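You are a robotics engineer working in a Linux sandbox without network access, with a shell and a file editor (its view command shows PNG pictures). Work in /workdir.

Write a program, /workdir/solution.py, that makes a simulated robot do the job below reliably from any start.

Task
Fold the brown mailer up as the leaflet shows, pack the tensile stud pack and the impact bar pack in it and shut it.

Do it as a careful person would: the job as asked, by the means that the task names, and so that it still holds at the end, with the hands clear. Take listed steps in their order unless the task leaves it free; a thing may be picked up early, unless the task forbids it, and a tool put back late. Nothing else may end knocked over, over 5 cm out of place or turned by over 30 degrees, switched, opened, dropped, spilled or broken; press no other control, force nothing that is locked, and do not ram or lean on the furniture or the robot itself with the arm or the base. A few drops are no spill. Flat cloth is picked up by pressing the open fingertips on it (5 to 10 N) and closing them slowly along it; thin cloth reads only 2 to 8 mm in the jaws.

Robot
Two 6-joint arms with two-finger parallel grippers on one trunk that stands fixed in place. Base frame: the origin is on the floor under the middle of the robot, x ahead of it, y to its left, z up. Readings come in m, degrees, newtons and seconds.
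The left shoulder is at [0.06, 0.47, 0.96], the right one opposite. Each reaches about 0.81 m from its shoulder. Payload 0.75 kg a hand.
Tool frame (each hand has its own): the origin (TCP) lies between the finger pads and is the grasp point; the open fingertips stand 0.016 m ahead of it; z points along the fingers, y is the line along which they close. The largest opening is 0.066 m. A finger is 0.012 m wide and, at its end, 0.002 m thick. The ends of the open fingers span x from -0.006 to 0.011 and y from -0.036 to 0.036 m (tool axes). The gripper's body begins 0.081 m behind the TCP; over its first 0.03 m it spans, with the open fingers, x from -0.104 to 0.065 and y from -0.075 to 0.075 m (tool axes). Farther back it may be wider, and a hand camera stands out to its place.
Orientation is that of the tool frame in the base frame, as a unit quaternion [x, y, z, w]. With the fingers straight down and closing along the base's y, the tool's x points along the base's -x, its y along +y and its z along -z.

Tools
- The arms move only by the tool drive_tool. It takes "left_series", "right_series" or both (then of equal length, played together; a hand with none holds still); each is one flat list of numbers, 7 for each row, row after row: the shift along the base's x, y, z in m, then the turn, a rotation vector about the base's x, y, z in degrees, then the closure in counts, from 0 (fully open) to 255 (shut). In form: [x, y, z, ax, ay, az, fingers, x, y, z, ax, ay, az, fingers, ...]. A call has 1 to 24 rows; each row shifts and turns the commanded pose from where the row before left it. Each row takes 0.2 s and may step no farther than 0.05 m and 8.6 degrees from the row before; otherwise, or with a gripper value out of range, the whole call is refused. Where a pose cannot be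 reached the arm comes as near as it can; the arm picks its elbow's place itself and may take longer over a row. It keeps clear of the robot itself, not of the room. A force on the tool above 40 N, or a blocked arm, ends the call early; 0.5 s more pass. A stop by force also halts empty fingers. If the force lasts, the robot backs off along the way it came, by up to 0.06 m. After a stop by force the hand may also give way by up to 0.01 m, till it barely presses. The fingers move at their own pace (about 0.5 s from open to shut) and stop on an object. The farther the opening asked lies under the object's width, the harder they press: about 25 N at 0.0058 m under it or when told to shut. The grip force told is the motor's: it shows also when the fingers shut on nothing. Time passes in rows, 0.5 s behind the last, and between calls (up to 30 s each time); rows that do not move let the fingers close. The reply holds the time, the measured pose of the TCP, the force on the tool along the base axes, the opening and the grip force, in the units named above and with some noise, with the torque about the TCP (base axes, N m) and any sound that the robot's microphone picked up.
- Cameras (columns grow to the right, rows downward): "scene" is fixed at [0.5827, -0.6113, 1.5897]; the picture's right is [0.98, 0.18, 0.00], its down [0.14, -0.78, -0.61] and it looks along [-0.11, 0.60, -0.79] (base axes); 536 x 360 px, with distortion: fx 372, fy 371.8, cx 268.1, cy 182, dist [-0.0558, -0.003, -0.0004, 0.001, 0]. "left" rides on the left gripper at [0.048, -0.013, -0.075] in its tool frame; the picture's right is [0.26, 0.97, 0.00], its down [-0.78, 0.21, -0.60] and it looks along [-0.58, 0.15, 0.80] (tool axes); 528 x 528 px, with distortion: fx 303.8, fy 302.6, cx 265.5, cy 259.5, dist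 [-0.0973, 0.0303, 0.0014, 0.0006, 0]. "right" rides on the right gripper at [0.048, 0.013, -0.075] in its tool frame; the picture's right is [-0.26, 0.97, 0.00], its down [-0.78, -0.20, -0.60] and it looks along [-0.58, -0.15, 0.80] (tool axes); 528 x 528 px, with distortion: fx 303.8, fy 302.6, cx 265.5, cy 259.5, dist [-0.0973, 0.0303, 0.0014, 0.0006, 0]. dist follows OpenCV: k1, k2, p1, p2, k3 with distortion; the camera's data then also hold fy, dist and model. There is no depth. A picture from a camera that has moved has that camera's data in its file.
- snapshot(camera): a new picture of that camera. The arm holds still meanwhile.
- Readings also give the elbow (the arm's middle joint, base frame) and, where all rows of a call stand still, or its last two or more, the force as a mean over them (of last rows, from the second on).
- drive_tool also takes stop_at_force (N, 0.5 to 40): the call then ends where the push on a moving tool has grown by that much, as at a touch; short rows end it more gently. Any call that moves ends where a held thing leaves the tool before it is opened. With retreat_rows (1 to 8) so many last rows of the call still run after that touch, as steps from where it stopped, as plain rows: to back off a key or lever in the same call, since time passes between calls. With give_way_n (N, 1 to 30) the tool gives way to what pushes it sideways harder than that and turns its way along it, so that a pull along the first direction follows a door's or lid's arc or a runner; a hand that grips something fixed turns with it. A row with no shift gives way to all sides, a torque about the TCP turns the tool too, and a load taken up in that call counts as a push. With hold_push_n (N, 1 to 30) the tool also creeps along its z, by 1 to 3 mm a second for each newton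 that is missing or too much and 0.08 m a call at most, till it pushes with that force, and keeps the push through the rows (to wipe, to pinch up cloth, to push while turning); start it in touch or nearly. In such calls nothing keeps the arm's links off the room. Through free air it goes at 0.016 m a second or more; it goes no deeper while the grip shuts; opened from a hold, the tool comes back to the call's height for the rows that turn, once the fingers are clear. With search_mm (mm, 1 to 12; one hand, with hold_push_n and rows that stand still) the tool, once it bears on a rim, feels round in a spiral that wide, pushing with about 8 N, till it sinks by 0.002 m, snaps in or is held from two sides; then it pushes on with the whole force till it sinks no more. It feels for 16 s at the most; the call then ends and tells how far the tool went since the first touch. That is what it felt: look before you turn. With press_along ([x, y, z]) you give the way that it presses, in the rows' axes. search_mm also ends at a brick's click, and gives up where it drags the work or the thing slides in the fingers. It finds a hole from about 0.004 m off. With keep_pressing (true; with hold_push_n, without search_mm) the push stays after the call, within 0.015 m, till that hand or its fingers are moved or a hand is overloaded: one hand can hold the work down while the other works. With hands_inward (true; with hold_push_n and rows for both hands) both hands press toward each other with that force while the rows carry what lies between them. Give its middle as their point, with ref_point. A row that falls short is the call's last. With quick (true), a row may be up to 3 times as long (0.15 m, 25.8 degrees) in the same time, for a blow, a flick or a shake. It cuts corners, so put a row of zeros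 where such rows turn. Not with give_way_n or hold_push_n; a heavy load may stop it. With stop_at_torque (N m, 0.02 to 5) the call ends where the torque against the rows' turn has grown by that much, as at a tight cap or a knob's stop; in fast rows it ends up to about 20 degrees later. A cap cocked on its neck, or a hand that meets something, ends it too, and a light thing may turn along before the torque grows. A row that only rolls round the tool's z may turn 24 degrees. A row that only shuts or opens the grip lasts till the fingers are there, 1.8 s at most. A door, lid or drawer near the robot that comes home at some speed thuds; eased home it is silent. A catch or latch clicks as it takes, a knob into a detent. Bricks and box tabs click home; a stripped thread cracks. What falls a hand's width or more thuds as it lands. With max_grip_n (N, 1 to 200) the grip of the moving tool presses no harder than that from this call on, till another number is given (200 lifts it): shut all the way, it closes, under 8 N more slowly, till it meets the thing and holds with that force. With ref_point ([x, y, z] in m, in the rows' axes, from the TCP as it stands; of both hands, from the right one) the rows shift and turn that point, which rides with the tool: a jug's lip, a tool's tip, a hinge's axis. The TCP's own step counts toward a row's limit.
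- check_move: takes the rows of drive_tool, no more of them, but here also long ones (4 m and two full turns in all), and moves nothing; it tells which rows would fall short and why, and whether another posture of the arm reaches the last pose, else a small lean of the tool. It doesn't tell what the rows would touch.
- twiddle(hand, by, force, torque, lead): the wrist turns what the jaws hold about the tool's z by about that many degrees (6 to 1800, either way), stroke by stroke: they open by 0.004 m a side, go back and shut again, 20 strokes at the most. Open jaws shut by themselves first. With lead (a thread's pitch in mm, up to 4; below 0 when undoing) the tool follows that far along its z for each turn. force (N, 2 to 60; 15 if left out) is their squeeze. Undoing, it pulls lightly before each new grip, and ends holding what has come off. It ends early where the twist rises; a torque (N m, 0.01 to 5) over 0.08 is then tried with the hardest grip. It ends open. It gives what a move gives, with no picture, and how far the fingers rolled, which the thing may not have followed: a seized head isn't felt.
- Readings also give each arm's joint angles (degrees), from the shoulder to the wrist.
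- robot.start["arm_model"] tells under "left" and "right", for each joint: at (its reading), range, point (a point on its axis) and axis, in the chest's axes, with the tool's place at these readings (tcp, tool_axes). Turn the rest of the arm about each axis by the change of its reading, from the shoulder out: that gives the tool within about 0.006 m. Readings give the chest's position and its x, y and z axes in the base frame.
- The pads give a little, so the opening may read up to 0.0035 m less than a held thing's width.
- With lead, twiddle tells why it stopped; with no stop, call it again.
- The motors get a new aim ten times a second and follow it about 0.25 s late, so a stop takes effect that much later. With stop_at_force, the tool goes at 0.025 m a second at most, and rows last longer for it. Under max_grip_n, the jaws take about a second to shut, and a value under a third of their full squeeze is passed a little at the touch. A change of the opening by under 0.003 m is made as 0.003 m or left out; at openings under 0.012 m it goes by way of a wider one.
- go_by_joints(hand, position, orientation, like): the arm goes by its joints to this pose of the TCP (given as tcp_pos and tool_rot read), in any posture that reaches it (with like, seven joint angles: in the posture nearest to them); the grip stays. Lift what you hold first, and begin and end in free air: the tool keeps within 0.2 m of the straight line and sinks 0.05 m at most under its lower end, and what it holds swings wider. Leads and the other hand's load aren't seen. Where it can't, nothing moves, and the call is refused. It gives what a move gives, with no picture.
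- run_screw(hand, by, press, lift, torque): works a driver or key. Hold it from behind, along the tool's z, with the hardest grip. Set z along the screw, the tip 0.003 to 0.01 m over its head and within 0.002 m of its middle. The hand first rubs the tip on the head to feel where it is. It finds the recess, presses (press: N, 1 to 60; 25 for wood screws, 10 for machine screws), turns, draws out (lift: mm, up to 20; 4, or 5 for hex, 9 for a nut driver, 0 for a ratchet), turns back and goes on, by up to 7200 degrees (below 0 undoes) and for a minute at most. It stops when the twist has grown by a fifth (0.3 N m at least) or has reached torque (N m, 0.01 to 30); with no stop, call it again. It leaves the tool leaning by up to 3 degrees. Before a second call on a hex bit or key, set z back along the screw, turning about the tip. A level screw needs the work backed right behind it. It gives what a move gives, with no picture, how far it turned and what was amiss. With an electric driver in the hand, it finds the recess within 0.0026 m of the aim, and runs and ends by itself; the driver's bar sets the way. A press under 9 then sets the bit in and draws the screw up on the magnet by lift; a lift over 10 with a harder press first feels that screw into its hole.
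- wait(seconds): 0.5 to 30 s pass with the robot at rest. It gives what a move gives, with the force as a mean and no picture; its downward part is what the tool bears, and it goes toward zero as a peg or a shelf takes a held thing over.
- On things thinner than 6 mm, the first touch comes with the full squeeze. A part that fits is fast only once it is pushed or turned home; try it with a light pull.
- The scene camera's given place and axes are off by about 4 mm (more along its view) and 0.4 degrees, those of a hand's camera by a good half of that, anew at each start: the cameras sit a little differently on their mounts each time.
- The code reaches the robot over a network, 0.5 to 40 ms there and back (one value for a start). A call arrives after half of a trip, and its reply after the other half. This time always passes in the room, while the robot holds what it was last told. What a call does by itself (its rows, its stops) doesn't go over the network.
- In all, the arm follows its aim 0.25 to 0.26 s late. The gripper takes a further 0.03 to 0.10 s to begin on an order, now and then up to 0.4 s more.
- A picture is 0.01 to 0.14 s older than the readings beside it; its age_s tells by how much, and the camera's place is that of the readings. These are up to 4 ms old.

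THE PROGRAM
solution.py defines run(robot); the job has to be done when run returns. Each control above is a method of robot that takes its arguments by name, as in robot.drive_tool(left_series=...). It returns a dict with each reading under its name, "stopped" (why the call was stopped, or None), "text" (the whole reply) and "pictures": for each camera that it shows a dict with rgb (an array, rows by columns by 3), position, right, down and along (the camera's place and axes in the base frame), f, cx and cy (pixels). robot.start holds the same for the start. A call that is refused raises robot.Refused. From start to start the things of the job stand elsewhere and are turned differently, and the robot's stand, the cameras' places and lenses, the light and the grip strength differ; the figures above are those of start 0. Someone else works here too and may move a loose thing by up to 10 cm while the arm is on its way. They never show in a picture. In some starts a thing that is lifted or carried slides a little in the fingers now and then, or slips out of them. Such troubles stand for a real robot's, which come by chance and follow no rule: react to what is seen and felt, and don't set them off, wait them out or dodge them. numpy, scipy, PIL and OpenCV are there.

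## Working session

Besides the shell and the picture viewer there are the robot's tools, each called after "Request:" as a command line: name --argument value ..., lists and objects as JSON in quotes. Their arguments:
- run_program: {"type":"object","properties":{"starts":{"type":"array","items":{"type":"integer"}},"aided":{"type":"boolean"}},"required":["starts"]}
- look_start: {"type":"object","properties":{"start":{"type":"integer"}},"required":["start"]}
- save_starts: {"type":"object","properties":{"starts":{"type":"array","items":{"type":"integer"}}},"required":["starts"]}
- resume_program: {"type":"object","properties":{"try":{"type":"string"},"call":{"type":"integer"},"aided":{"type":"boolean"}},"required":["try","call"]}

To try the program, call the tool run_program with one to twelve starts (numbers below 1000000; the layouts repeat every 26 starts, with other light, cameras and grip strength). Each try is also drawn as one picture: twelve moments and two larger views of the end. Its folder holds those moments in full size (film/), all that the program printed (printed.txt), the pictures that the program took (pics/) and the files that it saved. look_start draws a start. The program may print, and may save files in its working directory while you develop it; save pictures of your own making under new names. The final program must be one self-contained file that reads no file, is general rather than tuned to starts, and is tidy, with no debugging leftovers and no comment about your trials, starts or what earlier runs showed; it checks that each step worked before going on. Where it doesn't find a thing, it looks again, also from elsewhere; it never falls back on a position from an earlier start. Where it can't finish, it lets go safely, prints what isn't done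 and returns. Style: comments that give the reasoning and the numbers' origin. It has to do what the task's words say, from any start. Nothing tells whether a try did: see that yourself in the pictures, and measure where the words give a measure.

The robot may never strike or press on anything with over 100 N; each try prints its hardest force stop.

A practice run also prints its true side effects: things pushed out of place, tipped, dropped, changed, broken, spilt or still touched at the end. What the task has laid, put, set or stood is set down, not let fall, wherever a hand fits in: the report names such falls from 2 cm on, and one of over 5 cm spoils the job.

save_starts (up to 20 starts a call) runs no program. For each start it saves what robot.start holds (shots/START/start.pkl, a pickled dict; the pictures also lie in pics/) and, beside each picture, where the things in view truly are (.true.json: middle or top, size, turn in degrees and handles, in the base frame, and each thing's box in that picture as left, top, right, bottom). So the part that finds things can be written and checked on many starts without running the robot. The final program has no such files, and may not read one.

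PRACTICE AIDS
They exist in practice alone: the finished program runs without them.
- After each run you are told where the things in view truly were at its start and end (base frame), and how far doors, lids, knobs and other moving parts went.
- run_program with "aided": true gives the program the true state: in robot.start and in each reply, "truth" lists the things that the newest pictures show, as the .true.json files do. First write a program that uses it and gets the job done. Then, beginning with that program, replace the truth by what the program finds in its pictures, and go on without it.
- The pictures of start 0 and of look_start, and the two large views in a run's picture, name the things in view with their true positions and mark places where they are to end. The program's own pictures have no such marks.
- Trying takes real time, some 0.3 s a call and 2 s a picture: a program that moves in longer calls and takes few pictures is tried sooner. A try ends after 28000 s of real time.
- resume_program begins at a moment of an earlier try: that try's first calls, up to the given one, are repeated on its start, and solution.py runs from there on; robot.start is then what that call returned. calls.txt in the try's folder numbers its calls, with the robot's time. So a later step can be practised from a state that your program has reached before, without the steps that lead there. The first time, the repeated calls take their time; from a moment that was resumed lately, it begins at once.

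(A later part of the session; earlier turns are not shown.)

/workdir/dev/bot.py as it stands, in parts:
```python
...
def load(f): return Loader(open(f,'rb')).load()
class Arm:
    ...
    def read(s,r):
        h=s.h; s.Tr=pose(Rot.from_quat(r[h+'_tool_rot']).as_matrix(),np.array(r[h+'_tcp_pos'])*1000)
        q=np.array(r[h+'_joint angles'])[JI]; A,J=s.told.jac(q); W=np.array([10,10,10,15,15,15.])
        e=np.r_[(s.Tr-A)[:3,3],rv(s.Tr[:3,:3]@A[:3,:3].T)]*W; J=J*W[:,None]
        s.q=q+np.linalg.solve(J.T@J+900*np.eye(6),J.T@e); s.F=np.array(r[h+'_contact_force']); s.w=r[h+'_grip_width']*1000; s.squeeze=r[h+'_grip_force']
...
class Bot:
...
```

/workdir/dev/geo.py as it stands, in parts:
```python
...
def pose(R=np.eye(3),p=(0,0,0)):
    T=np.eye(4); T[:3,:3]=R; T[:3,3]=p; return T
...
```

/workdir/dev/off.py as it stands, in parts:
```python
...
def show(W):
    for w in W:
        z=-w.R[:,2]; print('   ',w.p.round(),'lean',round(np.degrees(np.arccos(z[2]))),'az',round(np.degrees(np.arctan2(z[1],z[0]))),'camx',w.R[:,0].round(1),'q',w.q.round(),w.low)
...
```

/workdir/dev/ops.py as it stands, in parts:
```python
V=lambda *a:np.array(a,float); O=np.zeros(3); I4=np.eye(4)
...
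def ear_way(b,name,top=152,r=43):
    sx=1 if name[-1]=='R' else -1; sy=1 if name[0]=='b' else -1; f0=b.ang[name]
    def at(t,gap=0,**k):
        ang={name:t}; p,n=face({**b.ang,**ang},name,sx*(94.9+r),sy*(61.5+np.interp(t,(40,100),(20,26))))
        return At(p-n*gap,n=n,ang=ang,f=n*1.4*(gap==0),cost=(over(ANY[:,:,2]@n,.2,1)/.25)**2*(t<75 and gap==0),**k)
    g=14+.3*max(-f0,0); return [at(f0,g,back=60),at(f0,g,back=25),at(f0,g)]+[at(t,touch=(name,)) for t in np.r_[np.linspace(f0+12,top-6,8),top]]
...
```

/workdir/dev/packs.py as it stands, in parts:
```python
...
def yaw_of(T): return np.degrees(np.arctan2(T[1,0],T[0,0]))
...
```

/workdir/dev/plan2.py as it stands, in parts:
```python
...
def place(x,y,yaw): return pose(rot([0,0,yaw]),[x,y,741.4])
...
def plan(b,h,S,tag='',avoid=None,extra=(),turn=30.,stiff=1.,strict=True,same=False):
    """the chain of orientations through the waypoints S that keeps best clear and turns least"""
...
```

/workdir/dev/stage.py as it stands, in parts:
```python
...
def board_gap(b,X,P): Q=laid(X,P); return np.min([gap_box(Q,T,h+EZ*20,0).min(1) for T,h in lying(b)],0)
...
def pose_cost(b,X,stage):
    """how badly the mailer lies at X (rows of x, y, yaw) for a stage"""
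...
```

```bash
cd /workdir; cat sum.sh; sh sum.sh 12 2>&1 | cut -c1-230
```

```text
# sum.sh N : one line per step for the last N runs
for d in $(ls -d /workdir/runs/* | tail -${1:-1}); do echo "$(basename $d): $(grep -E '^=====' $d/log.txt | awk '{printf "%s ", $2}')| $(grep -E '^(DONE|GAVE)' $d/log.txt | tail -1 | tr -d "',:" | cut -c1-${2:-60})"; grep -E '^(STOP|FAILED)' $d/log.txt | sed 's/File "[^"]*", //g; s/[^ ]*solution.py", //g; s/line [0-9]*, in //g' | cut -c1-150 | sed 's/^/    /'; done
108_start104: ready ready loosen back front earsR earsL sideR sideL sideL ten imp wings tuck press | DONE press {back 91 lid 91 front 89}
    STOP 457 stopped in row 2 (right hand): the held thing left the tool; 0 2 [array([-0., -2., -1.]), array([-1., -2.,  0.])]
    FAILED <lambda> latch_side roll_side squeeze_side to go go drive
    STOP 716 stopped in row 4 (right hand): the held thing left the tool; 0 6 [array([-2.,  0.,  1.]), array([1., 3., 1.])]
108_start105: ready ready loosen back front earsR earsL sideR sideL ten imp wings tuck press | DONE press {lid 91 back 91 front 89}
    STOP 844 stopped in row 4 (right hand): the held thing left the tool; 0 6 [array([ 1., -1., -0.]), array([1., 3., 1.])]
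108_start106: ready ready loosen back front earsR earsL sideR sideL ten imp imp wings tuck press | DONE press {back 91 front 89 lid 91}
    STOP 636 stopped in row 6 (right hand): the held thing left the tool; 0 46 [array([-4.,  3., -2.]), array([-6., -5., -1.])]
    FAILED <lambda> fetch carry go go drive
    STOP 788 stopped in row 4 (right hand): the held thing left the tool; 0 6 [array([ 1., -1.,  0.]), array([1., 2., 1.])]
108_start107: ready ready loosen back front earsR earsL sideR sideL ten ten imp wings tuck press | DONE press {lid 83 back 91 front 89}
    FAILED <lambda> fetch need
    STOP 796 stopped in row 4 (right hand): the held thing left the tool; 0 6 [array([-1.,  1.,  1.]), array([-1., -4., -1.])]
108_start108: ready ready loosen back front earsR earsL sideR sideL | DONE sideR {back 87 front 87 innerR 99 lid -19 topR 80 outer
    FAILED <lambda> latch_side roll_side squeeze_side leave go go drive
    STOPPED <lambda> latch_side roll_side squeeze_side leave go go drive run main job step except (Stop,RuntimeError): log('FAILED',*where()); withdraw(b)
108_start109: ready ready ready loosen back front earsR earsR earsR earsR | GAVE UP earsR {back 26 lid -18 bearR -2 front 75 fearR 90}
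    FAILED <lambda> fetch carry need
    STOPPED main job step need
108_start110: ready ready loosen back front earsR earsL sideR sideL ten imp wings tuck press | DONE press {back 91 lid 91 front 89}
108_start112: ready ready loosen back front earsR earsL sideR sideL ten imp wings tuck press | DONE press {back 91 front 89 lid 91}
    STOP 731 stopped in row 4 (right hand): the held thing left the tool; 0 6 [array([-6.,  4.,  1.]), array([-1., -2.,  0.])]
108_start122: ready ready loosen loosen loosen loosen | GAVE UP loosen {lid 0 back 0 front 0}
    FAILED <lambda> loosen_front need
    FAILED <lambda> loosen_front need
    FAILED <lambda> loosen_front need
    FAILED <lambda> loosen_front need
    STOPPED main job step need
108_start125: ready ready loosen back front earsR earsL sideR sideL ten imp wings wings wings tuck press | DONE press {front 89 back 91 lid 91}
108_start126: ready ready loosen back front earsR earsL sideR sideL ten imp wings tuck tuck tuck tuck | GAVE UP tuck {front 91 back 91 lid 63 tuck 58}
    STOP 784 stopped in row 1 (right hand): the held thing left the tool; 0 1 [array([-3.,  2., -0.]), array([-1., -3.,  0.])]
    STOPPED main job step need
108_start129: ready ready ready loosen back front earsR earsL sideR sideL ten imp imp imp imp | GAVE UP imp {back 89 lid -19 front 89}
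    FAILED <lambda> fetch need
    FAILED <lambda> fetch need
    FAILED <lambda> fetch need
    FAILED <lambda> fetch need
    FAILED <lambda> fetch need
    FAILED <lambda> fetch need
    STOPPED main job step need
```

```bash
cd /workdir; echo "--107"; grep -A40 "MARK ten" runs/108_start107/log.txt | grep -E "see|move|held|FAILED|==|down" | cut -c1-190 | head -24; tail -12 runs/108_start107/log.txt | cut -c1-200; echo "--108"; tail -14 runs/108_start108/log.txt | cut -c1-250
```

```text
--107
===== ten 0
  see ten 0 0.99 1.00 [ 563. -201.  748.] -140.0 0 err [-2.7  2.4 -1.5] -0.2 in box [265. 178.   7.] -54
  see imp 0 0.99 1.00 [ 622. -263.  748.] -140.0 0 err [-2.2  2.4 -1.6] -0.2 in box [331. 232.   7.] -54
move in tensile stud pack 22 {'finger': 5, 'body': 4} [359.  53. 751.] -86
  held 0.84 86 66 [0.7 0.8 0.7] [-0.3  0.1 -0.1] ('true', array([ 1.9, -3.2,  0.8]), 0)
  held 0.84 73 42 [0.6 0.6 0.6] [ 0.2 -0.8  0.2] ('true', array([ 1.7, -4. ,  1.3]), 0)
  held 1.00 87 42 [-0.1 -0.1  0.1] [-0.  -0.1  0.1] ('true', array([ 3. , -3.8,  1.6]), 0)
663 down w=42 r tip [-0.9 -4.8 13.5] err [-0.9  0.2  4. ] P [-0.9  0.7 -2.1] raw 2 6 box [ 3.  3. -0.] -86.0 0
  see ten 0 0.88 1.00 [401.  47. 751.] -102.0 0 err [-3.5  1.7  0.3] -0.3 in box [ 6. 27. 10.] -14
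move in tensile stud pack 461 {'finger': -12, 'body': -9} [359.  53. 751.] -86
FAILED line 1248, in <lambda> line 1188, in fetch line 735, in need
===== ten 1
  see ten 0 1.00 1.00 [401.  47. 751.] -102.0 0 err [-3.1  2.6  0.2] -0.3 in box [ 6. 27. 10.] -14
===== imp 0
  see imp 0 1.00 1.00 [ 622. -263.  748.] -140.0 0 err [-2.3  2.3 -1.6] -0.2 in box [323. 237.   7.] -52
move in impact bar pack 14 {'finger': 2, 'body': 11} [354.  24. 751.] 2
  held 0.79 57 66 [ 1.   1.  -0.1] [-0.4  0.3 -0.2] ('true', array([ 1.3, -3.2,  1.7]), 0)
  held 0.84 54 48 [-0.3 -0.3  0.2] [-0.3  0.2 -0.4] ('true', array([ 1.8, -3.6,  1.9]), 1)
  held 0.77 49 48 [-0.  0.  0.] [ 0.2 -0.   0.1] ('true', array([ 1.9, -2.2,  1.9]), 0)
706 down w=48 r tip [ 27.2 -17.2  17.5] err [-2.8  1.8  8. ] P [-2.7  2.  -7.7] raw 2 10 box [ 3.  3. -0.] -88.0 0
  see imp 0 0.68 0.75 [351.  25. 761.] 174.0 18 err [ 6.1  2.8 -9.6] 1.0 in box [ 26. -24.  20.] 82
===== wings 0
750 held w=0 l tip [-9.9 -5.6 95.2] err [ 0.1 -0.4  4.2] P [ 0.4 -0.7 -2.6] raw 4 4 box [ 3.  2. -0.] -88.0 0 wingL=88.2 wingR=88.2 lid=61.9 back=91.3 tuck=0.7
===== tuck 0
795 dwelt w=42 r tip [  1.5 -55.9  64.6] err [ 1.5 -0.4  1. ] P [-1.7  3.1 -4.9] raw 5 5 box [ 3.  3. -0.] -87.0 0 wingL=88.4 wingR=88.4 lid=70.9 back=91.3 tuck=106.2
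STOP 796 stopped in row 4 (right hand): the held thing left the tool; 0 6 [array([-1.,  1.,  1.]), array([-1., -4., -1.])]
  off aim right [-1. -1. -2.] 0.4 lost
  off aim left [-2.  3. -4.] 0.5 lost
807 look 0.94 434 err [-3.1 -2.8] -0.4 {'lid': (70, 1), 'tuck': (102, 1)}
DONE tuck {'lid': 70, 'tuck': 102, 'back': 91, 'front': 89}
MARK press call 807 t 1519
===== press 0
plan lid left 0 {}
821 look 0.96 405 err [-3.3 -2.4] -0.4 {'lid': (83, 1), 'tuck': (95, -6), 'wingR': (89, -3)}
DONE press {'lid': 83, 'back': 91, 'front': 89}
MARK end call 821 t 1570
--108
674 down w=37 l tip [-64.3   0.8  12.9] err [1.7 0.8 0.9] P [-2.  -1.9 10. ] raw 7 18 box [-0.  9. -0.] -87.0 0 outerL=88.8 topL=98.0 innerL=52.8 front=88.0 back=87.9
676 shut w=8 l tip [-80.6   1.3  13. ] err [3.5 1.3 1. ] P [-1.3 -1.3  7.8] raw 7 15 box [15.  9.  1.] -87.0 0 outerL=89.9 topL=73.1 innerL=107.1 front=87.9 back=87.9
680 slid w=9 l tip [-76.8   0.4  17.7] err [ 1.5  0.5 14.7] P [ 7.5  5.7 -5.1] raw 14 12 box [19.  8. -0.] -87.0 0 outerL=89.7 topL=79.1 innerL=101.3 front=87.9 back=87.9
  ODD 684 ['heard: click, click']
684 slid w=9 l tip [-72.8   3.1  23.4] err [ 2.8  3.  20.4] P [  9.3   6.9 -11.5] raw 11 10 box [22. 11. -0.] -87.0 0 outerL=89.7 topL=80.3 innerL=100.1 front=89.0 back=88.9
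687 open w=34 l tip [-75.2   0.1  38.3] err [-0.6 -0.9 14.3] P [ 9.1  6.9 -5.3] raw 6 8 box [22. 11. -0.] -87.0 0 outerL=89.6 topL=80.3 innerL=98.9 front=89.0 back=88.9
  ODD 688 ['left hand out of reach, approached as far as the arm can: row 2 (row 2: the arm would meet the other arm; short by 0.014 m and 0.0 degrees)']
FAILED line 1247, in <lambda> line 683, in latch_side line 672, in roll_side line 679, in squeeze_side line 562, in leave line 541, in go line 230, in go line 212, in drive
  ODD 689 ['left hand out of reach, approached as far as the arm can: row 1 (row 1: the arm would meet the other arm; short by 0.014 m and 1.0 degrees)']
  attempt line 1247, in <lambda> line 683, in latch_side line 672, in roll_side line 679, in squeeze_side line 562, in leave line 541, in go line 230, in go line 212, in drive line 603, in attempt line 212, in drive
  ODD 690 ['left hand out of reach, approached as far as the arm can: row 1 (row 1: the arm would meet the other arm; short by 0.014 m and 1.0 degrees)']
  attempt line 1247, in <lambda> line 683, in latch_side line 672, in roll_side line 679, in squeeze_side line 562, in leave line 541, in go line 230, in go line 212, in drive line 603, in attempt line 1229, in free line 562, in leave line 541, in go
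  off aim left [ 2. -1. 17.] 1.2 lost
STOPPED line 1247, in <lambda> line 683, in latch_side line 672, in roll_side line 679, in squeeze_side line 562, in leave line 541, in go line 230, in go line 212, in drive line 739, in run line 1272, in main line 1253, in job line 1242, in step exc
```

```bash
cd /workdir; awk '/MARK front/,0' runs/108_start109/log.txt | grep -v "off aim\|over \|bearR[0-9]\|fearR[0-9]" | cut -c1-190 | head -40; grep -A1 "DONE back" runs/108_start109/log.txt
```

```text
MARK front call 316 t 524
===== front 0
position front [(345, 215, -66)]
move left 21 {'body': 13} [345. 215.] -66
325 glance 0.88 308 350 [-0.2  0.1] -0.1
328 pinched w=2 l tip [-60.5 112.8 153.3] err [-0.5  0.5 -1.8] P [-0.2 -0.9 -1.9] raw 2 5 box [3. 3. 1.] -43.0 0
329 moved w=2 l tip [-62.3 112.9 154. ] err [-2.3  0.6 -1.1] P [ 0.4 -1.  -1.3] raw 6 4 box [2. 6. 1.] -65.0 0
337 look 0.90 816 err [-1.1 -2.7] 0.0 {}
moved [0.43 3.22] 1.022308639793681
front sweep 50 55 [13. 28.  3.]
343 glance 0.92 455 496 [-0.7 -0. ] -0.0
346 hold w=0 l tip [13.9 29.2  2.8] err [ 0.9  1.2 -0. ] P [ -0.5  -0.8 -18.6] raw 21 3 box [ 2.  3. -0.] -65.0 0
353 up w=45 r tip [ 49.4 -77.   47. ] err [-5.6 -5.8  0.1] P [4.  1.9 2.2] raw 25 19 box [ 1.  5. -0.] -65.0 0 front=70.7 fearR=0.0
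361 held 139.2 w=16 r tip [ 49.7 -26.4  29.6] err [ 0.8 -1.5  2.3] P [ 1.6  2.9 -5.4] raw 22 8 box [ 1.  5. -0.] -65.0 0 front=142.0 fearR=-17.8
371 look 0.88 642 err [-1.2 -2.9] -0.3 {'front': (84, -1), 'fearL': (-7, 0), 'fearR': (-7, 0)}
DONE front {'back': 81, 'lid': -18, 'front': 84}
MARK earsR call 371 t 646
===== earsR 0
position sides [(325, 205, -70), (365, 65, -90)]
move left 1 {} [325. 205.] -70
377 glance 0.91 294 324 [0.6 0.4] 0.1
381 pinched w=2 l tip [ 29.9 -66.   37.2] err [ 1.9 -0.3 -0.1] P [-2.5 -0.5  3.4] raw 4 6 box [ 2.  2. -0.] -65.0 0
382 moved w=2 l tip [ 27.7 -63.5  37.3] err [-0.3  2.3  0. ] P [-0.3 -1.2  2.7] raw 7 6 box [-1.  5.  1.] -69.0 0
390 look 0.86 735 err [-1.  -2.7] -0.3 {}
moved [-2.41  2.12] 0.7125911412128371
position sides [(365, 65, -90)]
move left 1 {} [365.  65.] -90
395 glance 0.93 305 328 [ 0.  -0.1] 0.0
397 pinched w=2 l tip [ 26.6 -67.   36.1] err [-1.4 -0.5 -1. ] P [0.6 0.1 1.4] raw 2 6 box [ 1.  3. -0.] -69.0 0
398 moved w=2 l tip [ 24.3 -66.4  36.3] err [-3.7  0.1 -0.9] P [ 0.2 -0.5  2.5] raw 10 5 box [-4.  2.  1.] -89.0 0
406 look 0.88 735 err [ 0.1 -2.8] -0.3 {}
moved [-3.84 -0.81] 0.7438205087921623
plan bearR right 94 {'things': 1, 'finger': -3, 'body': 11, 'touch': 6}
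plan fearR right 9 {'finger': 4, 'touch': 7}
plan hold left 5 {}
411 glance 0.87 396 455 [-0.2 -0.7] 0.0
415 hold w=0 l tip [-70.1   2.5   2.7] err [-0.1  2.5  0.6] P [ -0.   -1.  -11.5] raw 14 2 box [-0.  3. -0.] -89.0 0
plan bearR right 91 {'things': 1, 'finger': -3, 'body': 11, 'touch': 6}
travel right {'body': 2}
431 look 0.52 211 err [ 0.4 -3. ] -0.1 {'back': (44, 43), 'lid': (-19, 4), 'bearL': (-4, -8), 'bearR': (-4, 69)}
DONE back {'back': 83, 'lid': -17, 'front': 9}
MARK front call 316 t 524
```

```bash
cd /workdir; awk '/^travel right \{.body.: 2/,0' runs/108_start109/log.txt | cut -c1-190 | head -9; grep "^move \|see " runs/108_start109/log.txt | head -20 | cut -c1-150; echo --129;  grep "^move \|see \|FAIL" runs/108_start129/log.txt | cut -c1-150 | head -22; echo --122; awk '/MARK loosen/,0' runs/108_start122/log.txt | cut -c1-150 | head -24
```

```text
travel right {'body': 2}
  off aim right [-4.  5.  3.] 1.1 
  off aim right [-3.  5.  2.] 0.7 
  off aim right [-3.  5.  2.] 0.8 
422 bearR0 w=0 r tip [77.7 37.5 33.2] err [ 3.1  7.8 -0.4] P [ 3.9 -6.  10.9] raw 13 11 box [ 1.  9. -0.] -86.0 0 bearR=-4.2 back=43.7
423 bearR1 w=0 r tip [66.1 46.2 32.3] err [3.9 6.9 0.8] P [ 6.3 -8.  10.9] raw 10 13 box [ 1.  9. -0.] -86.0 0 bearR=-4.2 back=43.7
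424 bearR2 w=0 r tip [62.6 48.6 31. ] err [3.2 5.7 0.2] P [ 4.1 -5.9  8.2] raw 12 12 box [ 1.  9. -0.] -86.0 0 bearR=-4.2 back=43.7
  off aim right [ 8. -4. -2.] 0.9 
431 look 0.52 211 err [ 0.4 -3. ] -0.1 {'back': (44, 43), 'lid': (-19, 4), 'bearL': (-4, -8), 'bearR': (-4, 69)}
  see ten 0 0.59 0.67 [616. -78. 756.] -97.0 0 err [-6.   0.5  1.5] 3.1 in box [391.  56.  15.] -51
  see ten 1 1.00 0.99 [616. -78. 756.] -97.0 0 err [-3.3 -0.   1.2] 0.2 in box [391.  56.  15.] -51
  see imp 0 0.76 0.89 [521. -67. 756.] -97.0 0 err [-4.2 -0.6  1.3] 0.1 in box [317.  -4.  15.] -51
  see imp 0 0.96 0.92 [521. -67. 756.] -97.0 0 err [-4.1 -0.3  1.2] 0.1 in box [317.  -4.  15.] -51
  see ten 0 0.78 0.66 [616. -78. 756.] -97.0 0 err [-3.6  0.2  1.3] 0.1 in box [391.  56.  15.] -51
  see ten 1 0.88 0.83 [616. -78. 756.] -97.0 0 err [-3.8  0.7  1.3] 0.3 in box [391.  56.  15.] -51
move aside impact bar pack 1 {} [ 540. -220.  746.] 40
  see imp 0 0.91 0.99 [ 544. -219.  748.] -140.0 0 err [-3.1 -0.1 -0.7] 0.2 in box [442. -93.   7.] 86
move in impact bar pack 7 {'reach': 18} [362.  19. 751.] 5
  see ten 0 0.63 0.42 [616. -78. 756.] -97.0 0 err [-6.  -0.   1.4] 3.2 in box [391.  56.  15.] -51
  see ten 1 0.81 0.86 [616. -78. 756.] -97.0 0 err [-3.6  0.5  1.3] 0.3 in box [391.  56.  15.] -51
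  see imp 0 1.00 1.00 [ 544. -219.  748.] -140.0 0 err [-3.5 -0.7 -0.7] 0.2 in box [442. -93.   7.] 86
move aside tensile stud pack 18 {'limit': 6, 'body': 12} [ 620. -260.  746.] 60
  see ten 0 0.68 0.68 [616. -78. 756.] -97.0 0 err [-3.7 -1.2  1.3] 0.2 in box [391.  56.  15.] -51
  see ten 1 0.83 0.86 [616. -78. 756.] -97.0 0 err [-3.6  0.5  1.3] 0.3 in box [391.  56.  15.] -51
  see imp 0 0.78 1.00 [ 603. -296.  748.] -140.0 0 err [-2.8 -1.  -0.7] 0.1 in box [ 539. -104.    7.] 86
  see imp 1 1.00 1.00 [ 603. -296.  748.] -140.0 0 err [-4.  -0.7 -0.8] 0.1 in box [ 539. -104.    7.] 86
move aside tensile stud pack 32 {'reach': 6, 'limit': 4} [ 580. -200.  746.] 160
  see ten 0 1.00 1.00 [ 605. -206.  748.] 159.0 0 err [-3.7 -0.7 -0.7] 0.6 in box [475. -41.   7.] 25
move in tensile stud pack 29 {'finger': 4, 'body': 2} [373.  51. 751.] -85
--129
  see ten 0 0.88 0.94 [ 572. -138.  756.] 135.0 0 err [3.1 5.9 0.4] 1.1 in box [306.  25.  15.] 11
  see imp 0 0.68 0.68 [640. -70. 756.] 135.0 0 err [1.4 6.8 0.5] 0.7 in box [288. 119.  15.] 11
  see imp 1 0.87 0.92 [640. -70. 756.] 135.0 0 err [0.1 7.8 0.4] 1.1 in box [288. 119.  15.] 11
  see ten 0 0.98 1.00 [ 572. -138.  756.] 135.0 0 err [2.8 5.8 0.4] 1.1 in box [306.  25.  15.] 11
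  see imp 0 0.71 0.94 [640. -70. 756.] 135.0 0 err [1.4 6.9 0.4] 1.1 in box [288. 119.  15.] 11
move aside tensile stud pack 31 {'reach': 1, 'limit': 2} [ 620. -240.  746.] 40
  see ten 0 0.82 0.71 [ 635. -233.  748.] -141.0 0 err [ 3.9  7.  -1.4] 0.8 in box [420.  24.   7.] -85
move in tensile stud pack 31 {'finger': 4, 'body': 0} [373.  51. 751.] -85
  see imp 0 0.59 0.78 [640. -70. 756.] 135.0 0 err [0.5 7.6 0.5] 1.2 in box [288. 119.  15.] 11
  see ten 0 0.92 0.84 [ 635. -233.  748.] -141.0 0 err [ 4.   6.6 -1.4] 0.8 in box [420.  24.   7.] -85
move in impact bar pack 2058 {'reach': -79, 'limit': -11, 'finger': -14, 'body': -17} [362.  19. 751.] 5
FAILED line 1248, in <lambda> line 1188, in fetch line 735, in need
  see imp 0 0.69 0.85 [640. -70. 756.] 135.0 0 err [1.7 6.8 0.4] 1.4 in box [288. 119.  15.] 11
  see ten 0 0.99 1.00 [ 635. -233.  748.] -141.0 0 err [ 3.5  6.8 -1.5] 0.8 in box [420.  24.   7.] -85
move in impact bar pack 2059 {'reach': -79, 'limit': -11, 'finger': -14, 'body': -17} [362.  19. 751.] 5
FAILED line 1248, in <lambda> line 1188, in fetch line 735, in need
move left 1 {} [365.  95.] -74
move left 1 {} [365.  65.] -86
move left 1 {} [385.  55.] -86
  see ten 0 0.84 0.71 [ 635. -233.  748.] -141.0 0 err [ 3.7  6.6 -1.4] 0.8 in box [304. 227.   7.] -55
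  see imp 0 0.92 0.90 [640. -70. 756.] 135.0 0 err [0.8 7.5 0.4] 1.0 in box [141. 244.  15.] 41
move in tensile stud pack 32 {'finger': 4, 'body': 0} [381.  58. 751.] -86
--122
MARK loosen call 149 t 243
===== loosen 0
position loosen [(275, 195, -10), (315, 185, -10)]
plan shift left 19 {}
plan shift right 24 {'limit': 4, 'plate': 6}
153 glance 0.96 217 225 [0.5 0.3] 0.0
171 shift l tip [-76.2  31.4   2.8] err [ 1.6  0.8 -0.2] P [ 2.5 -1.2 -7.2] r tip [119.9  92.6   3.9] err [ 0.6 -1.  -0.2] P [ -1.7   6.8 -13.8] raw 8
178 look 0.93 648 err [-2.5  4.3] 0.5 {}
shifted [-1.19 -5.48] -6.461458788421137
position loosen [(285, 195, -10), (315, 185, -10)]
plan shift left 16 {}
plan shift right 21 {'limit': 4, 'wrist': 12}
181 glance 0.92 413 450 [ 0.2 -0.1] -0.0
193 shift l tip [-56.6   1.3   2.5] err [ 2.8  0.7 -0.3] P [ 4.2  0.1 -7.9] r tip [141.4  -8.9   4.8] err [ 0.7 -1.9 -0.1] P [  2.9   8.1 -15.8] raw 1
200 look 0.92 639 err [-1.5  3.9] 0.1 {}
shifted [-0.33 -2.  ] -1.9028839459087568
position loosen [(315, 185, -10)]
plan shift left 14 {}
plan shift right 47 {'limit': 1, 'wrist': 11, 'things': 10, 'hands': 7}
204 glance 0.93 378 405 [ 0.2 -0.3] 0.1
220 shift l tip [-36.8  -4.    3.3] err [ 1.5 -0.1 -0.4] P [ 7.1 -1.3 -5.5] r tip [156.9 -26.4   2.7] err [-3.8  0.9 -0. ] P [ 2.9 -8.1 -2.9] raw 22 2
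227 look 0.95 745 err [-2.   4.1] 0.6 {}
shifted [-4.11 -1.32] 0.5938115559045236
front pry 156 -40 [-40.  40.   3.] mat y -129.0 36
```

```bash
cd /workdir; echo --126; awk '/MARK tuck/,0' runs/108_start126/log.txt | grep -v "off aim\|^plan\|MARK" | cut -c1-200 | head -42; echo --125; awk '/MARK wings/,/MARK tuck/' runs/108_start125/log.txt | grep  "look\|===\|held" | cut -c1-200
```

```text
--126
===== tuck 0
726 glance 0.98 311 316 [0.1 0.5] -0.0
727 stop w=0 l tip [-3.7 72.6 40.2] err [1.3 1.4 0.2] P [ 0.5  0.5 -0.3] raw 17 4 box [-3.  7. -0.] -85.0 0 wingL=87.9 wingR=87.9 lid=51.4 back=91.3 tuck=0.9?
731 pinched w=2 r tip [ 66.9 -60.  148.1] err [-0.1 -0.1 -1.3] P [ 4.4 -2.5  2.2] raw 11 3 box [-3.  7. -0.] -85.0 0 wingL=87.9 wingR=87.9 lid=51.9 back=91.3 tuck=0.9
733 bent w=3 r tip [ 66.5 -54.4 103.7] err [-0.5 -1.7 -2.1] P [ 2.6 -1.   0.1] raw 9 8 box [-4.  9. -0.] -84.0 0 wingL=87.9 wingR=87.9 lid=53.9 back=91.3 tuck=85.4
741 look 0.98 304 err [ 2.7 -6.9] -0.0 {'lid': (52, 0), 'tuck': (51, 0)}
744 corner0 w=42 r tip [  0.5 -62.7 120.8] err [ 0.5 -0.3  1.5] P [-0.5  0.6 -1.4] raw 4 15 box [-3.  7. -0.] -85.0 0 wingL=87.9 wingR=87.9 lid=52.2 back=91.3 tuck=57.1
745 corner1 w=42 r tip [  0.4 -58.8 107.9] err [0.4 0.4 1. ] P [-1.4  2.6 -2.7] raw 3 12 box [-3.  7. -0.] -85.0 0 wingL=87.9 wingR=87.9 lid=53.9 back=91.3 tuck=78.3
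746 corner2 w=42 r tip [  0.7 -51.2  98.1] err [ 0.7  0.9 -1. ] P [ 3.4  1.3 -1. ] raw 5 18 box [-3.  7. -0.] -85.0 0 wingL=88.0 wingR=88.0 lid=55.2 back=91.3 tuck=99.9
748 corner3 w=42 r tip [  0.5 -48.9  97. ] err [ 0.5 -2.2 -0.2] P [5.1 0.9 2.7] raw 6 17 box [-3.  7. -0.] -85.0 0 wingL=88.0 wingR=88.0 lid=55.4 back=91.3 tuck=104.6
749 corner4 w=43 r tip [  2.9 -49.1  89.9] err [ 2.9 -0.4 -1. ] P [3.9 1.  3.1] raw 3 7 box [-1. 11. -0.] -84.0 0 wingL=88.2 wingR=88.2 lid=61.6 back=91.1 tuck=101.1
750 corner5 w=43 r tip [  4.1 -49.   86.5] err [4.1 1.6 3.3] P [ 0.5  2.1 -1.1] raw 5 13 box [-1. 13. -0.] -83.0 0 wingL=88.2 wingR=88.2 lid=63.5 back=91.1 tuck=97.8
752 corner6 w=37 r tip [  1.2 -52.5  80.5] err [ 1.2 -0.   5.1] P [ 0.8  1.9 -4.4] raw 3 5 box [-1. 14. -0.] -83.0 0 wingL=88.3 wingR=88.3 lid=66.4 back=91.3 tuck=96.7
753 corner7 w=42 r tip [  0.7 -55.1  70.8] err [ 0.7 -0.9  1.2] P [ 1.6  1.6 -4.5] raw 3 9 box [-1. 14.  1.] -83.0 0 wingL=88.5 wingR=88.5 lid=71.2 back=91.3 tuck=89.2
754 corner8 w=42 r tip [  0.8 -57.2  64.6] err [ 0.8 -1.7  1. ] P [ 2.5  1.7 -7.1] raw 3 5 box [-2. 14. -0.] -83.0 0 wingL=88.5 wingR=88.5 lid=74.6 back=91.3 tuck=85.2
756 corner9 w=42 r tip [  2.3 -58.   62.4] err [ 2.3 -1.4  0.8] P [-0.5  3.8 -8.7] raw 5 6 box [-2. 14. -0.] -83.0 0 wingL=88.5 wingR=88.5 lid=74.9 back=91.3 tuck=85.0
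758 dwelt w=42 r tip [  3.1 -58.8  59.7] err [ 3.1 -2.2 -1.8] P [ 1.8  2.4 -7.3] raw 4 4 box [-1. 14. -0.] -83.0 0 wingL=88.6 wingR=88.6 lid=76.2 back=91.3 tuck=83.2
766 look 0.96 440 err [ 2.8 -7.9] 0.1 {'lid': (62, 1), 'tuck': (58, -1)}
===== tuck 1
770 glance 0.98 267 273 [ 0.5 -0.1] 0.1
771 stop w=0 l tip [-4.6 72.4 40.6] err [0.4 0.2 0.6] P [ 1.7  1.2 -2.4] raw 17 8 box [-3.  8. -0.] -83.0 0 wingL=88.2 wingR=88.2 lid=62.3 back=91.3 tuck=58.0
774 corner0 w=42 r tip [ -0.3 -68.5  95. ] err [-0.3  0.5  1.2] P [-0.7  1.  -1.6] raw 9 17 box [-3.  8. -0.] -83.0 0 wingL=88.2 wingR=88.2 lid=62.3 back=91.3 tuck=65.8
775 corner1 w=42 r tip [ -1.1 -63.3  85.3] err [-1.1  0.8  1.2] P [-1.1  2.6 -1.8] raw 9 5 box [-3.  8. -0.] -83.0 0 wingL=88.2 wingR=88.2 lid=64.1 back=91.3 tuck=82.8
776 corner2 w=42 r tip [ -0.9 -57.1  80.3] err [-0.9  0.2  1.7] P [ 1.2  3.2 -3.9] raw 10 18 box [-3.  8. -0.] -83.0 0 wingL=88.3 wingR=88.3 lid=65.0 back=91.3 tuck=96.6
778 corner3 w=42 r tip [ -2.7 -55.1  79.4] err [-2.7 -3.6  1.7] P [-1.2  6.6 -9.3] raw 15 20 box [-4. 10. -0.] -83.0 0 wingL=88.3 wingR=88.3 lid=65.3 back=91.3 tuck=96.9
779 corner4 w=43 r tip [ -2.7 -56.4  76.1] err [-2.7 -4.6  0.4] P [  0.3   7.1 -14.8] raw 19 22 box [-4. 10. -0.] -83.0 0 wingL=88.4 wingR=88.4 lid=67.5 back=91.3 tuck=95.2
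780 corner5 w=42 r tip [ -2.7 -57.4  72.9] err [-2.7 -5.6 -2.8] P [  1.2   5.4 -11.6] raw 7 16 box [-4. 10. -0.] -83.0 0 wingL=88.4 wingR=88.4 lid=70.0 back=91.3 tuck=93.3
782 corner6 w=42 r tip [ -2.1 -58.   70.4] err [-2.1 -5.7 -5.4] P [ 2.1  4.7 -9.2] raw 7 18 box [-4. 10. -0.] -82.0 0 wingL=88.5 wingR=88.5 lid=72.0 back=91.3 tuck=91.6
783 corner7 w=42 r tip [ -0.2 -58.8  64.1] err [-0.2 -4.8 -5.8] P [ 2.1  4.5 -6.6] raw 8 17 box [-3. 10. -0.] -82.0 0 wingL=88.6 wingR=88.6 lid=75.1 back=91.3 tuck=89.4
STOP 784 stopped in row 1 (right hand): the held thing left the tool; 0 1 [array([-3.,  2., -0.]), array([-1., -3.,  0.])]
785 corner8 w=42 r tip [  1.8 -60.4  59.5] err [ 1.8 -5.1 -4.4] P [-1.3  7.4 -9. ] raw 13 15 box [-2. 11. -0.] -81.0 0 wingL=88.6 wingR=88.6 lid=77.4 back=91.3 tuck=85.0
787 corner9 w=42 r tip [  0.9 -59.1  58.4] err [ 0.9 -2.7 -3.5] P [-3.4  8.3 -9.6] raw 15 13 box [-3. 11. -0.] -81.0 0 wingL=88.6 wingR=88.6 lid=77.7 back=91.3 tuck=86.5
789 dwelt w=42 r tip [  0.4 -59.2  58. ] err [ 0.4 -2.8 -3.9] P [-1.2  6.9 -8.3] raw 10 7 box [-4. 11.  1.] -81.0 0 wingL=88.6 wingR=88.6 lid=77.9 back=91.3 tuck=86.2
799 look 0.97 457 err [ 2.1 -7.6] -0.7 {'lid': (62, 1), 'tuck': (58, -1)}
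===== tuck 2
806 glance 0.99 277 280 [0.9 0. ] -0.1
807 stop w=0 l tip [-4.9 72.6 41.1] err [0.1 0.5 1.1] P [0.  0.  0.6] raw 17 7 box [-2.  8. -0.] -80.0 0 wingL=88.2 wingR=88.2 lid=62.1 back=91.3 tuck=58.0
811 corner0 w=42 r tip [  0.5 -68.7  95.7] err [0.5 0.3 1.7] P [-0.3  0.9 -2.6] raw 14 17 box [-2.  8. -0.] -80.0 0 wingL=88.2 wingR=88.2 lid=62.1 back=91.3 tuck=65.7
812 corner1 w=42 r tip [  0.5 -64.3  82.6] err [ 0.5 -0.1 -1.5] P [ 0.8  1.4 -1.6] raw 12 6 box [-2.  8. -0.] -80.0 0 wingL=88.3 wingR=88.3 lid=65.3 back=91.3 tuck=82.6
813 corner2 w=42 r tip [  0.6 -58.3  77.6] err [ 0.6 -1.  -1.1] P [-0.5  4.6 -4.7] raw 18 19 box [-2.  8. -0.] -80.0 0 wingL=88.3 wingR=88.3 lid=66.3 back=91.3 tuck=96.3
815 corner3 w=42 r tip [ -2.2 -55.9  77. ] err [-2.2 -4.4 -0.8] P [ 0.2  6.  -8.8] raw 6 22 box [-5. 10.  1.] -81.0 0 wingL=88.3 wingR=88.3 lid=66.3 back=91.3 tuck=96.5
816 corner4 w=42 r tip [ -2.1 -57.2  74.4] err [-2.1 -5.4 -1.4] P [  4.2   4.7 -13.1] raw 9 19 box [-5. 10. -0.] -81.0 0 wingL=88.4 wingR=88.4 lid=68.8 back=91.3 tuck=94.7
--125
===== wings 0
666 look 0.83 441 err [ 2.1 -4.7] -0.4 {}
695 held w=0 l tip [-9.4 -3.1 97.2] err [ 0.6 -1.1  3.8] P [-0.6 -1.1 -1.4] raw 5 5 box [-3.  2. -0.] -84.0 0 wingL=88.1 wingR=88.1 lid=58.9 back=91.3 tuck=0.3
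703 look 0.93 526 err [ 1.9 -4.9] -0.6 {'lid': (40, 0), 'tuck': (0, 2), 'wingL': (87, -1), 'wingR': (87, -2)}
===== wings 1
709 look 0.93 558 err [ 1.8 -5.6] -0.6 {}
745 held w=0 l tip [ -7.4 -14.3  89.6] err [ 2.6 -6.6  0.3] P [-1.9  0.3  1. ] raw 8 3 box [71. 44.  1.] -96.0 0 wingL=36.5 wingR=27.4 lid=29.5 back=90.2 tuck=-3.4
756 look 0.85 478 err [ 1.9 -3.6] -0.5 {'lid': (15, -2), 'tuck': (-1, 2), 'topL': (95, -15), 'innerL': (85, 14), 'wingL': (39, -9), 'topR': (95, -14), 'innerR': (85, 15), 'wingR': (27, -1)}
===== wings 2
775 look 0.88 395 err [ 2.  -4.3] 0.1 {'topL': (94, -14), 'innerL': (85, 13), 'wingL': (39, -5), 'topR': (95, -14), 'innerR': (85, 15)}
781 look 0.89 409 err [ 1.9 -3.9] 0.1 {'topL': (94, -14), 'innerL': (85, 13), 'topR': (95, -14), 'innerR': (85, 15)}
811 held w=0 l tip [-8.7 -7.4 94.9] err [ 1.3 -0.6  5.1] P [-0.1 -0.9 -2.9] raw 6 4 box [-3.  5. -0.] -87.0 0 wingL=88.2 wingR=88.2 lid=63.2 back=91.3 tuck=-1.1
819 look 0.94 486 err [ 1.9 -5.2] 0.0 {'lid': (48, 0), 'tuck': (-1, 3), 'topL': (94, -14), 'innerL': (85, 13), 'wingL': (88, -2), 'topR': (95, -14), 'innerR': (85, 15), 'wingR': (88, -3)}
```

```bash
cd /workdir; tail -1 runs/108_start108/log.txt | cut -c240-900; cat > /tmp/t.py <<'EOF'
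exec(open('/workdir/dev/off.py').read())
def st(run,n):
    b=Bot.__new__(Bot); vars(b).update(load(f'/workdir/runs/{run}/state_{n}.pkl')); return b
b=st('108_start109',371); print({k:round(v) for k,v in b.ang.items() if abs(v)>2},b.board[:3,3].round(),yaw_of(b.board),b.things['leaflet'][0][:3,3].round())
for X in((365,65,-90),(365,65,-86),(345,65,-90),(365,95,-90),(345,95,-86),(345,115,-90),(365,115,-94)):
    b.B0=place(*X); out=[]
    for n in('bearR','fearR'): plan(b,'right',ear_way(b,n),avoid=(),strict=False); out+=[round(b.last),b.low]
    print(X,pose_cost(b,V(X),'sides').round(1),board_gap(b,V(X),V((150,90))).round(),out)
b.B0=place(365,65,-90); W=plan(b,'right',ear_way(b,'bearR'),avoid=(),strict=False); show(W)
b.things['board']=(pose(p=[2000,0,0]),V(1,1,1)); W=plan(b,'right',ear_way(b,'bearR'),avoid=(),strict=False); print(b.last); show(W)
EOF
python /tmp/t.py; grep -h "plan bear" runs/10[78]*/log.txt | awk '{printf "%s:%s ",$2,$4}'
```

```text
in step except (Stop,RuntimeError): log('FAILED',*where()); withdraw(b) line 1235, in withdraw line 1235, in <genexpr> line 603, in attempt line 902, in look line 886, in home line 367, in travel line 241, in sync line 68, in call line 54, in _answer
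{'front': 83, 'back': 80, 'lid': -16, 'fearL': -7, 'bearL': -13, 'fearR': -7, 'bearR': -13} [564. -72. 753.] 82.76746463851559 [581. 447. 854.]
(365, 65, -90) [0.] [7.] [103, {'things': 2, 'finger': -4, 'body': 8, 'touch': 6}, 11, {'finger': 5}]
(365, 65, -86) [0.] [-3.] [160, {'things': -11, 'finger': 4, 'body': 10, 'touch': 7}, 8, {'finger': 5}]
(345, 65, -90) [0.] [27.] [47, {'things': 8, 'finger': -3, 'body': 6}, 18, {'finger': 3, 'touch': 5}]
(365, 95, -90) [0.] [11.] [73, {'limit': 7, 'wrist': 12, 'things': 1, 'finger': -5, 'body': 12, 'touch': 6}, 11, {'finger': 5}]
(345, 95, -86) [0.] [21.] [51, {'wrist': 12, 'things': 1, 'finger': 0, 'body': 6}, 11, {'finger': 5}]
(345, 115, -90) [0.] [33.] [32, {'things': 5, 'finger': 1, 'body': 12, 'touch': 7}, 17, {'plate': 13, 'finger': 3, 'touch': 6}]
(365, 115, -94) [0.] [23.] [48, {'things': 2, 'finger': -3, 'body': 12, 'touch': 5}, 17, {'plate': 13, 'finger': 3, 'touch': 6}]
    [141.  54.  57.] lean 45 az -77 camx [ 0.9 -0.1 -0.3] q [ 60.  34. 104. -77.  32.  50.] {}
    [140.  76.  29.] lean 54 az -67 camx [ 0.9 -0.  -0.5] q [  56.   39.  108. -119.   31.   92.] {'finger': 3, 'body': 8}
    [132.  96.  14.] lean 54 az -90 camx [ 0.9 -0.3 -0.4] q [ 61.  49.  89. -83.  45.  66.] {'things': 2, 'finger': -4, 'body': 13}
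    [138.  71.  19.] lean 27 az -80 camx [ 0.9 -0.4 -0.3] q [ 54.  41.  88. -33.  35.  19.] {'body': 11, 'touch': 7}
    [137.  54.  22.] lean 27 az -60 camx [ 0.8 -0.4 -0.4] q [ 52.  37.  96. -25.  23.  13.] {'touch': 7}
    [131.  41.  24.] lean 27 az -60 camx [ 0.9 -0.2 -0.3] q [ 54.  36.  97. -27.  24.   1.] {'touch': 6}
    [121.  31.  28.] lean 27 az -60 camx [ 0.9 -0.2 -0.3] q [ 56.  36.  96. -27.  25.   3.] {'touch': 7}
    [106.  25.  31.] lean 27 az -80 camx [ 1.  -0.2 -0.2] q [ 60.  40.  88. -34.  39.  10.] {'touch': 7}
    [90. 24. 33.] lean 27 az -60 camx [ 0.9 -0.2 -0.3] q [ 58.  39.  90. -26.  30.   4.] {}
    [75. 28. 32.] lean 27 az -60 camx [ 0.9 -0.2 -0.3] q [ 59.  41.  85. -25.  32.   2.] {}
    [62. 38. 31.] lean 27 az -60 camx [ 0.9 -0.2 -0.3] q [ 59.  44.  80. -23.  34.   0.] {'body': 15}
    [59. 42. 30.] lean 27 az -60 camx [ 0.9 -0.2 -0.3] q [ 58.  45.  79. -23.  34.  -0.] {'body': 14}
15.571721728015927
    [179. 107.  49.] lean 54 az 11 camx [ 0.6 -0.6 -0.6] q [ 22.  47.  84.  67.  60. -80.] {}
    [151. 101.  28.] lean 54 az 11 camx [ 0.6 -0.6 -0.6] q [ 26.  51.  81.  69.  57. -80.] {}
    [131.  98.  14.] lean 54 az 11 camx [ 0.6 -0.6 -0.6] q [ 28.  54.  79.  71.  55. -80.] {'finger': 5}
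    [138.  71.  19.] lean 63 az 10 camx [ 0.5 -0.6 -0.7] q [ 27.  52.  89.  84.  59. -96.] {}
    [137.  55.  22.] lean 63 az 10 camx [ 0.5 -0.6 -0.7] q [ 28.  50.  93.  87.  58. -98.] {}
    [129.  40.  24.] lean 63 az 10 camx [ 0.5 -0.6 -0.7] q [  30.   49.   96.   89.   57. -100.] {}
    [118.  30.  28.] lean 63 az 0 camx [ 0.4 -0.5 -0.8] q [  34.   45.  105.  105.   50. -117.] {}
    [104.  24.  31.] lean 63 az -10 camx [ 0.4 -0.4 -0.8] q [  39.   42.  110.  124.   45. -135.] {}
    [88. 24. 33.] lean 63 az -10 camx [ 0.4 -0.4 -0.8] q [  41.   43.  108.  124.   43. -133.] {}
    [73. 29. 32.] lean 63 az -10 camx [ 0.4 -0.4 -0.8] q [  42.   44.  105.  124.   41. -131.] {}
    [62. 39. 31.] lean 63 az -20 camx [ 0.2 -0.5 -0.8] q [  46.   44.  105.  143.   36. -135.] {}
    [59. 42. 30.] lean 63 az -20 camx [ 0.2 -0.5 -0.8] q [  46.   45.  104.  142.   36. -134.] {'body': 12}
bearR:21 bearR:21 bearL:21 bearL:17 bearR:23 bearR:23 bearL:38 bearL:36 bearR:19 bearR:19 bearL:24 bearL:18 bearR:29 bearR:27 bearL:26 bearL:18 bearR:30 bearR:30 bearL:39 bearL:35 bearR:29 bearR:29 bearL:59 bearL:59 bearR:23 bearR:23 bearL:22 bearL:20 bearR:48 bearR:48 bearL:26 bearL:24 bearR:19 bearR:19 bearL:36 bearL:34 bearR:23 bearR:23 bearL:18 bearL:13 bearR:51 bearR:47 bearL:20 bearL:17 bearR:33 bearR:33 bearL:22 bearL:19 bearR:43 bearR:43 bearL:21 bearL:20 bearR:21 bearR:21 bearL:34 bearL:33 bearR:94 bearR:91 bearR:17 bearR:17 bearR:96 bearR:96 bearR:186 bearR:186 bearR:30 bearR:28 bearL:22 bearL:19 bearR:20 bearR:20 bearL:35 bearL:34 bearR:25 bearR:24 bearL:19 bearL:12 bearR:24 bearR:24 bearL:18 bearL:18 bearR:30 bearR:30 bearL:19 bearL:13 
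```

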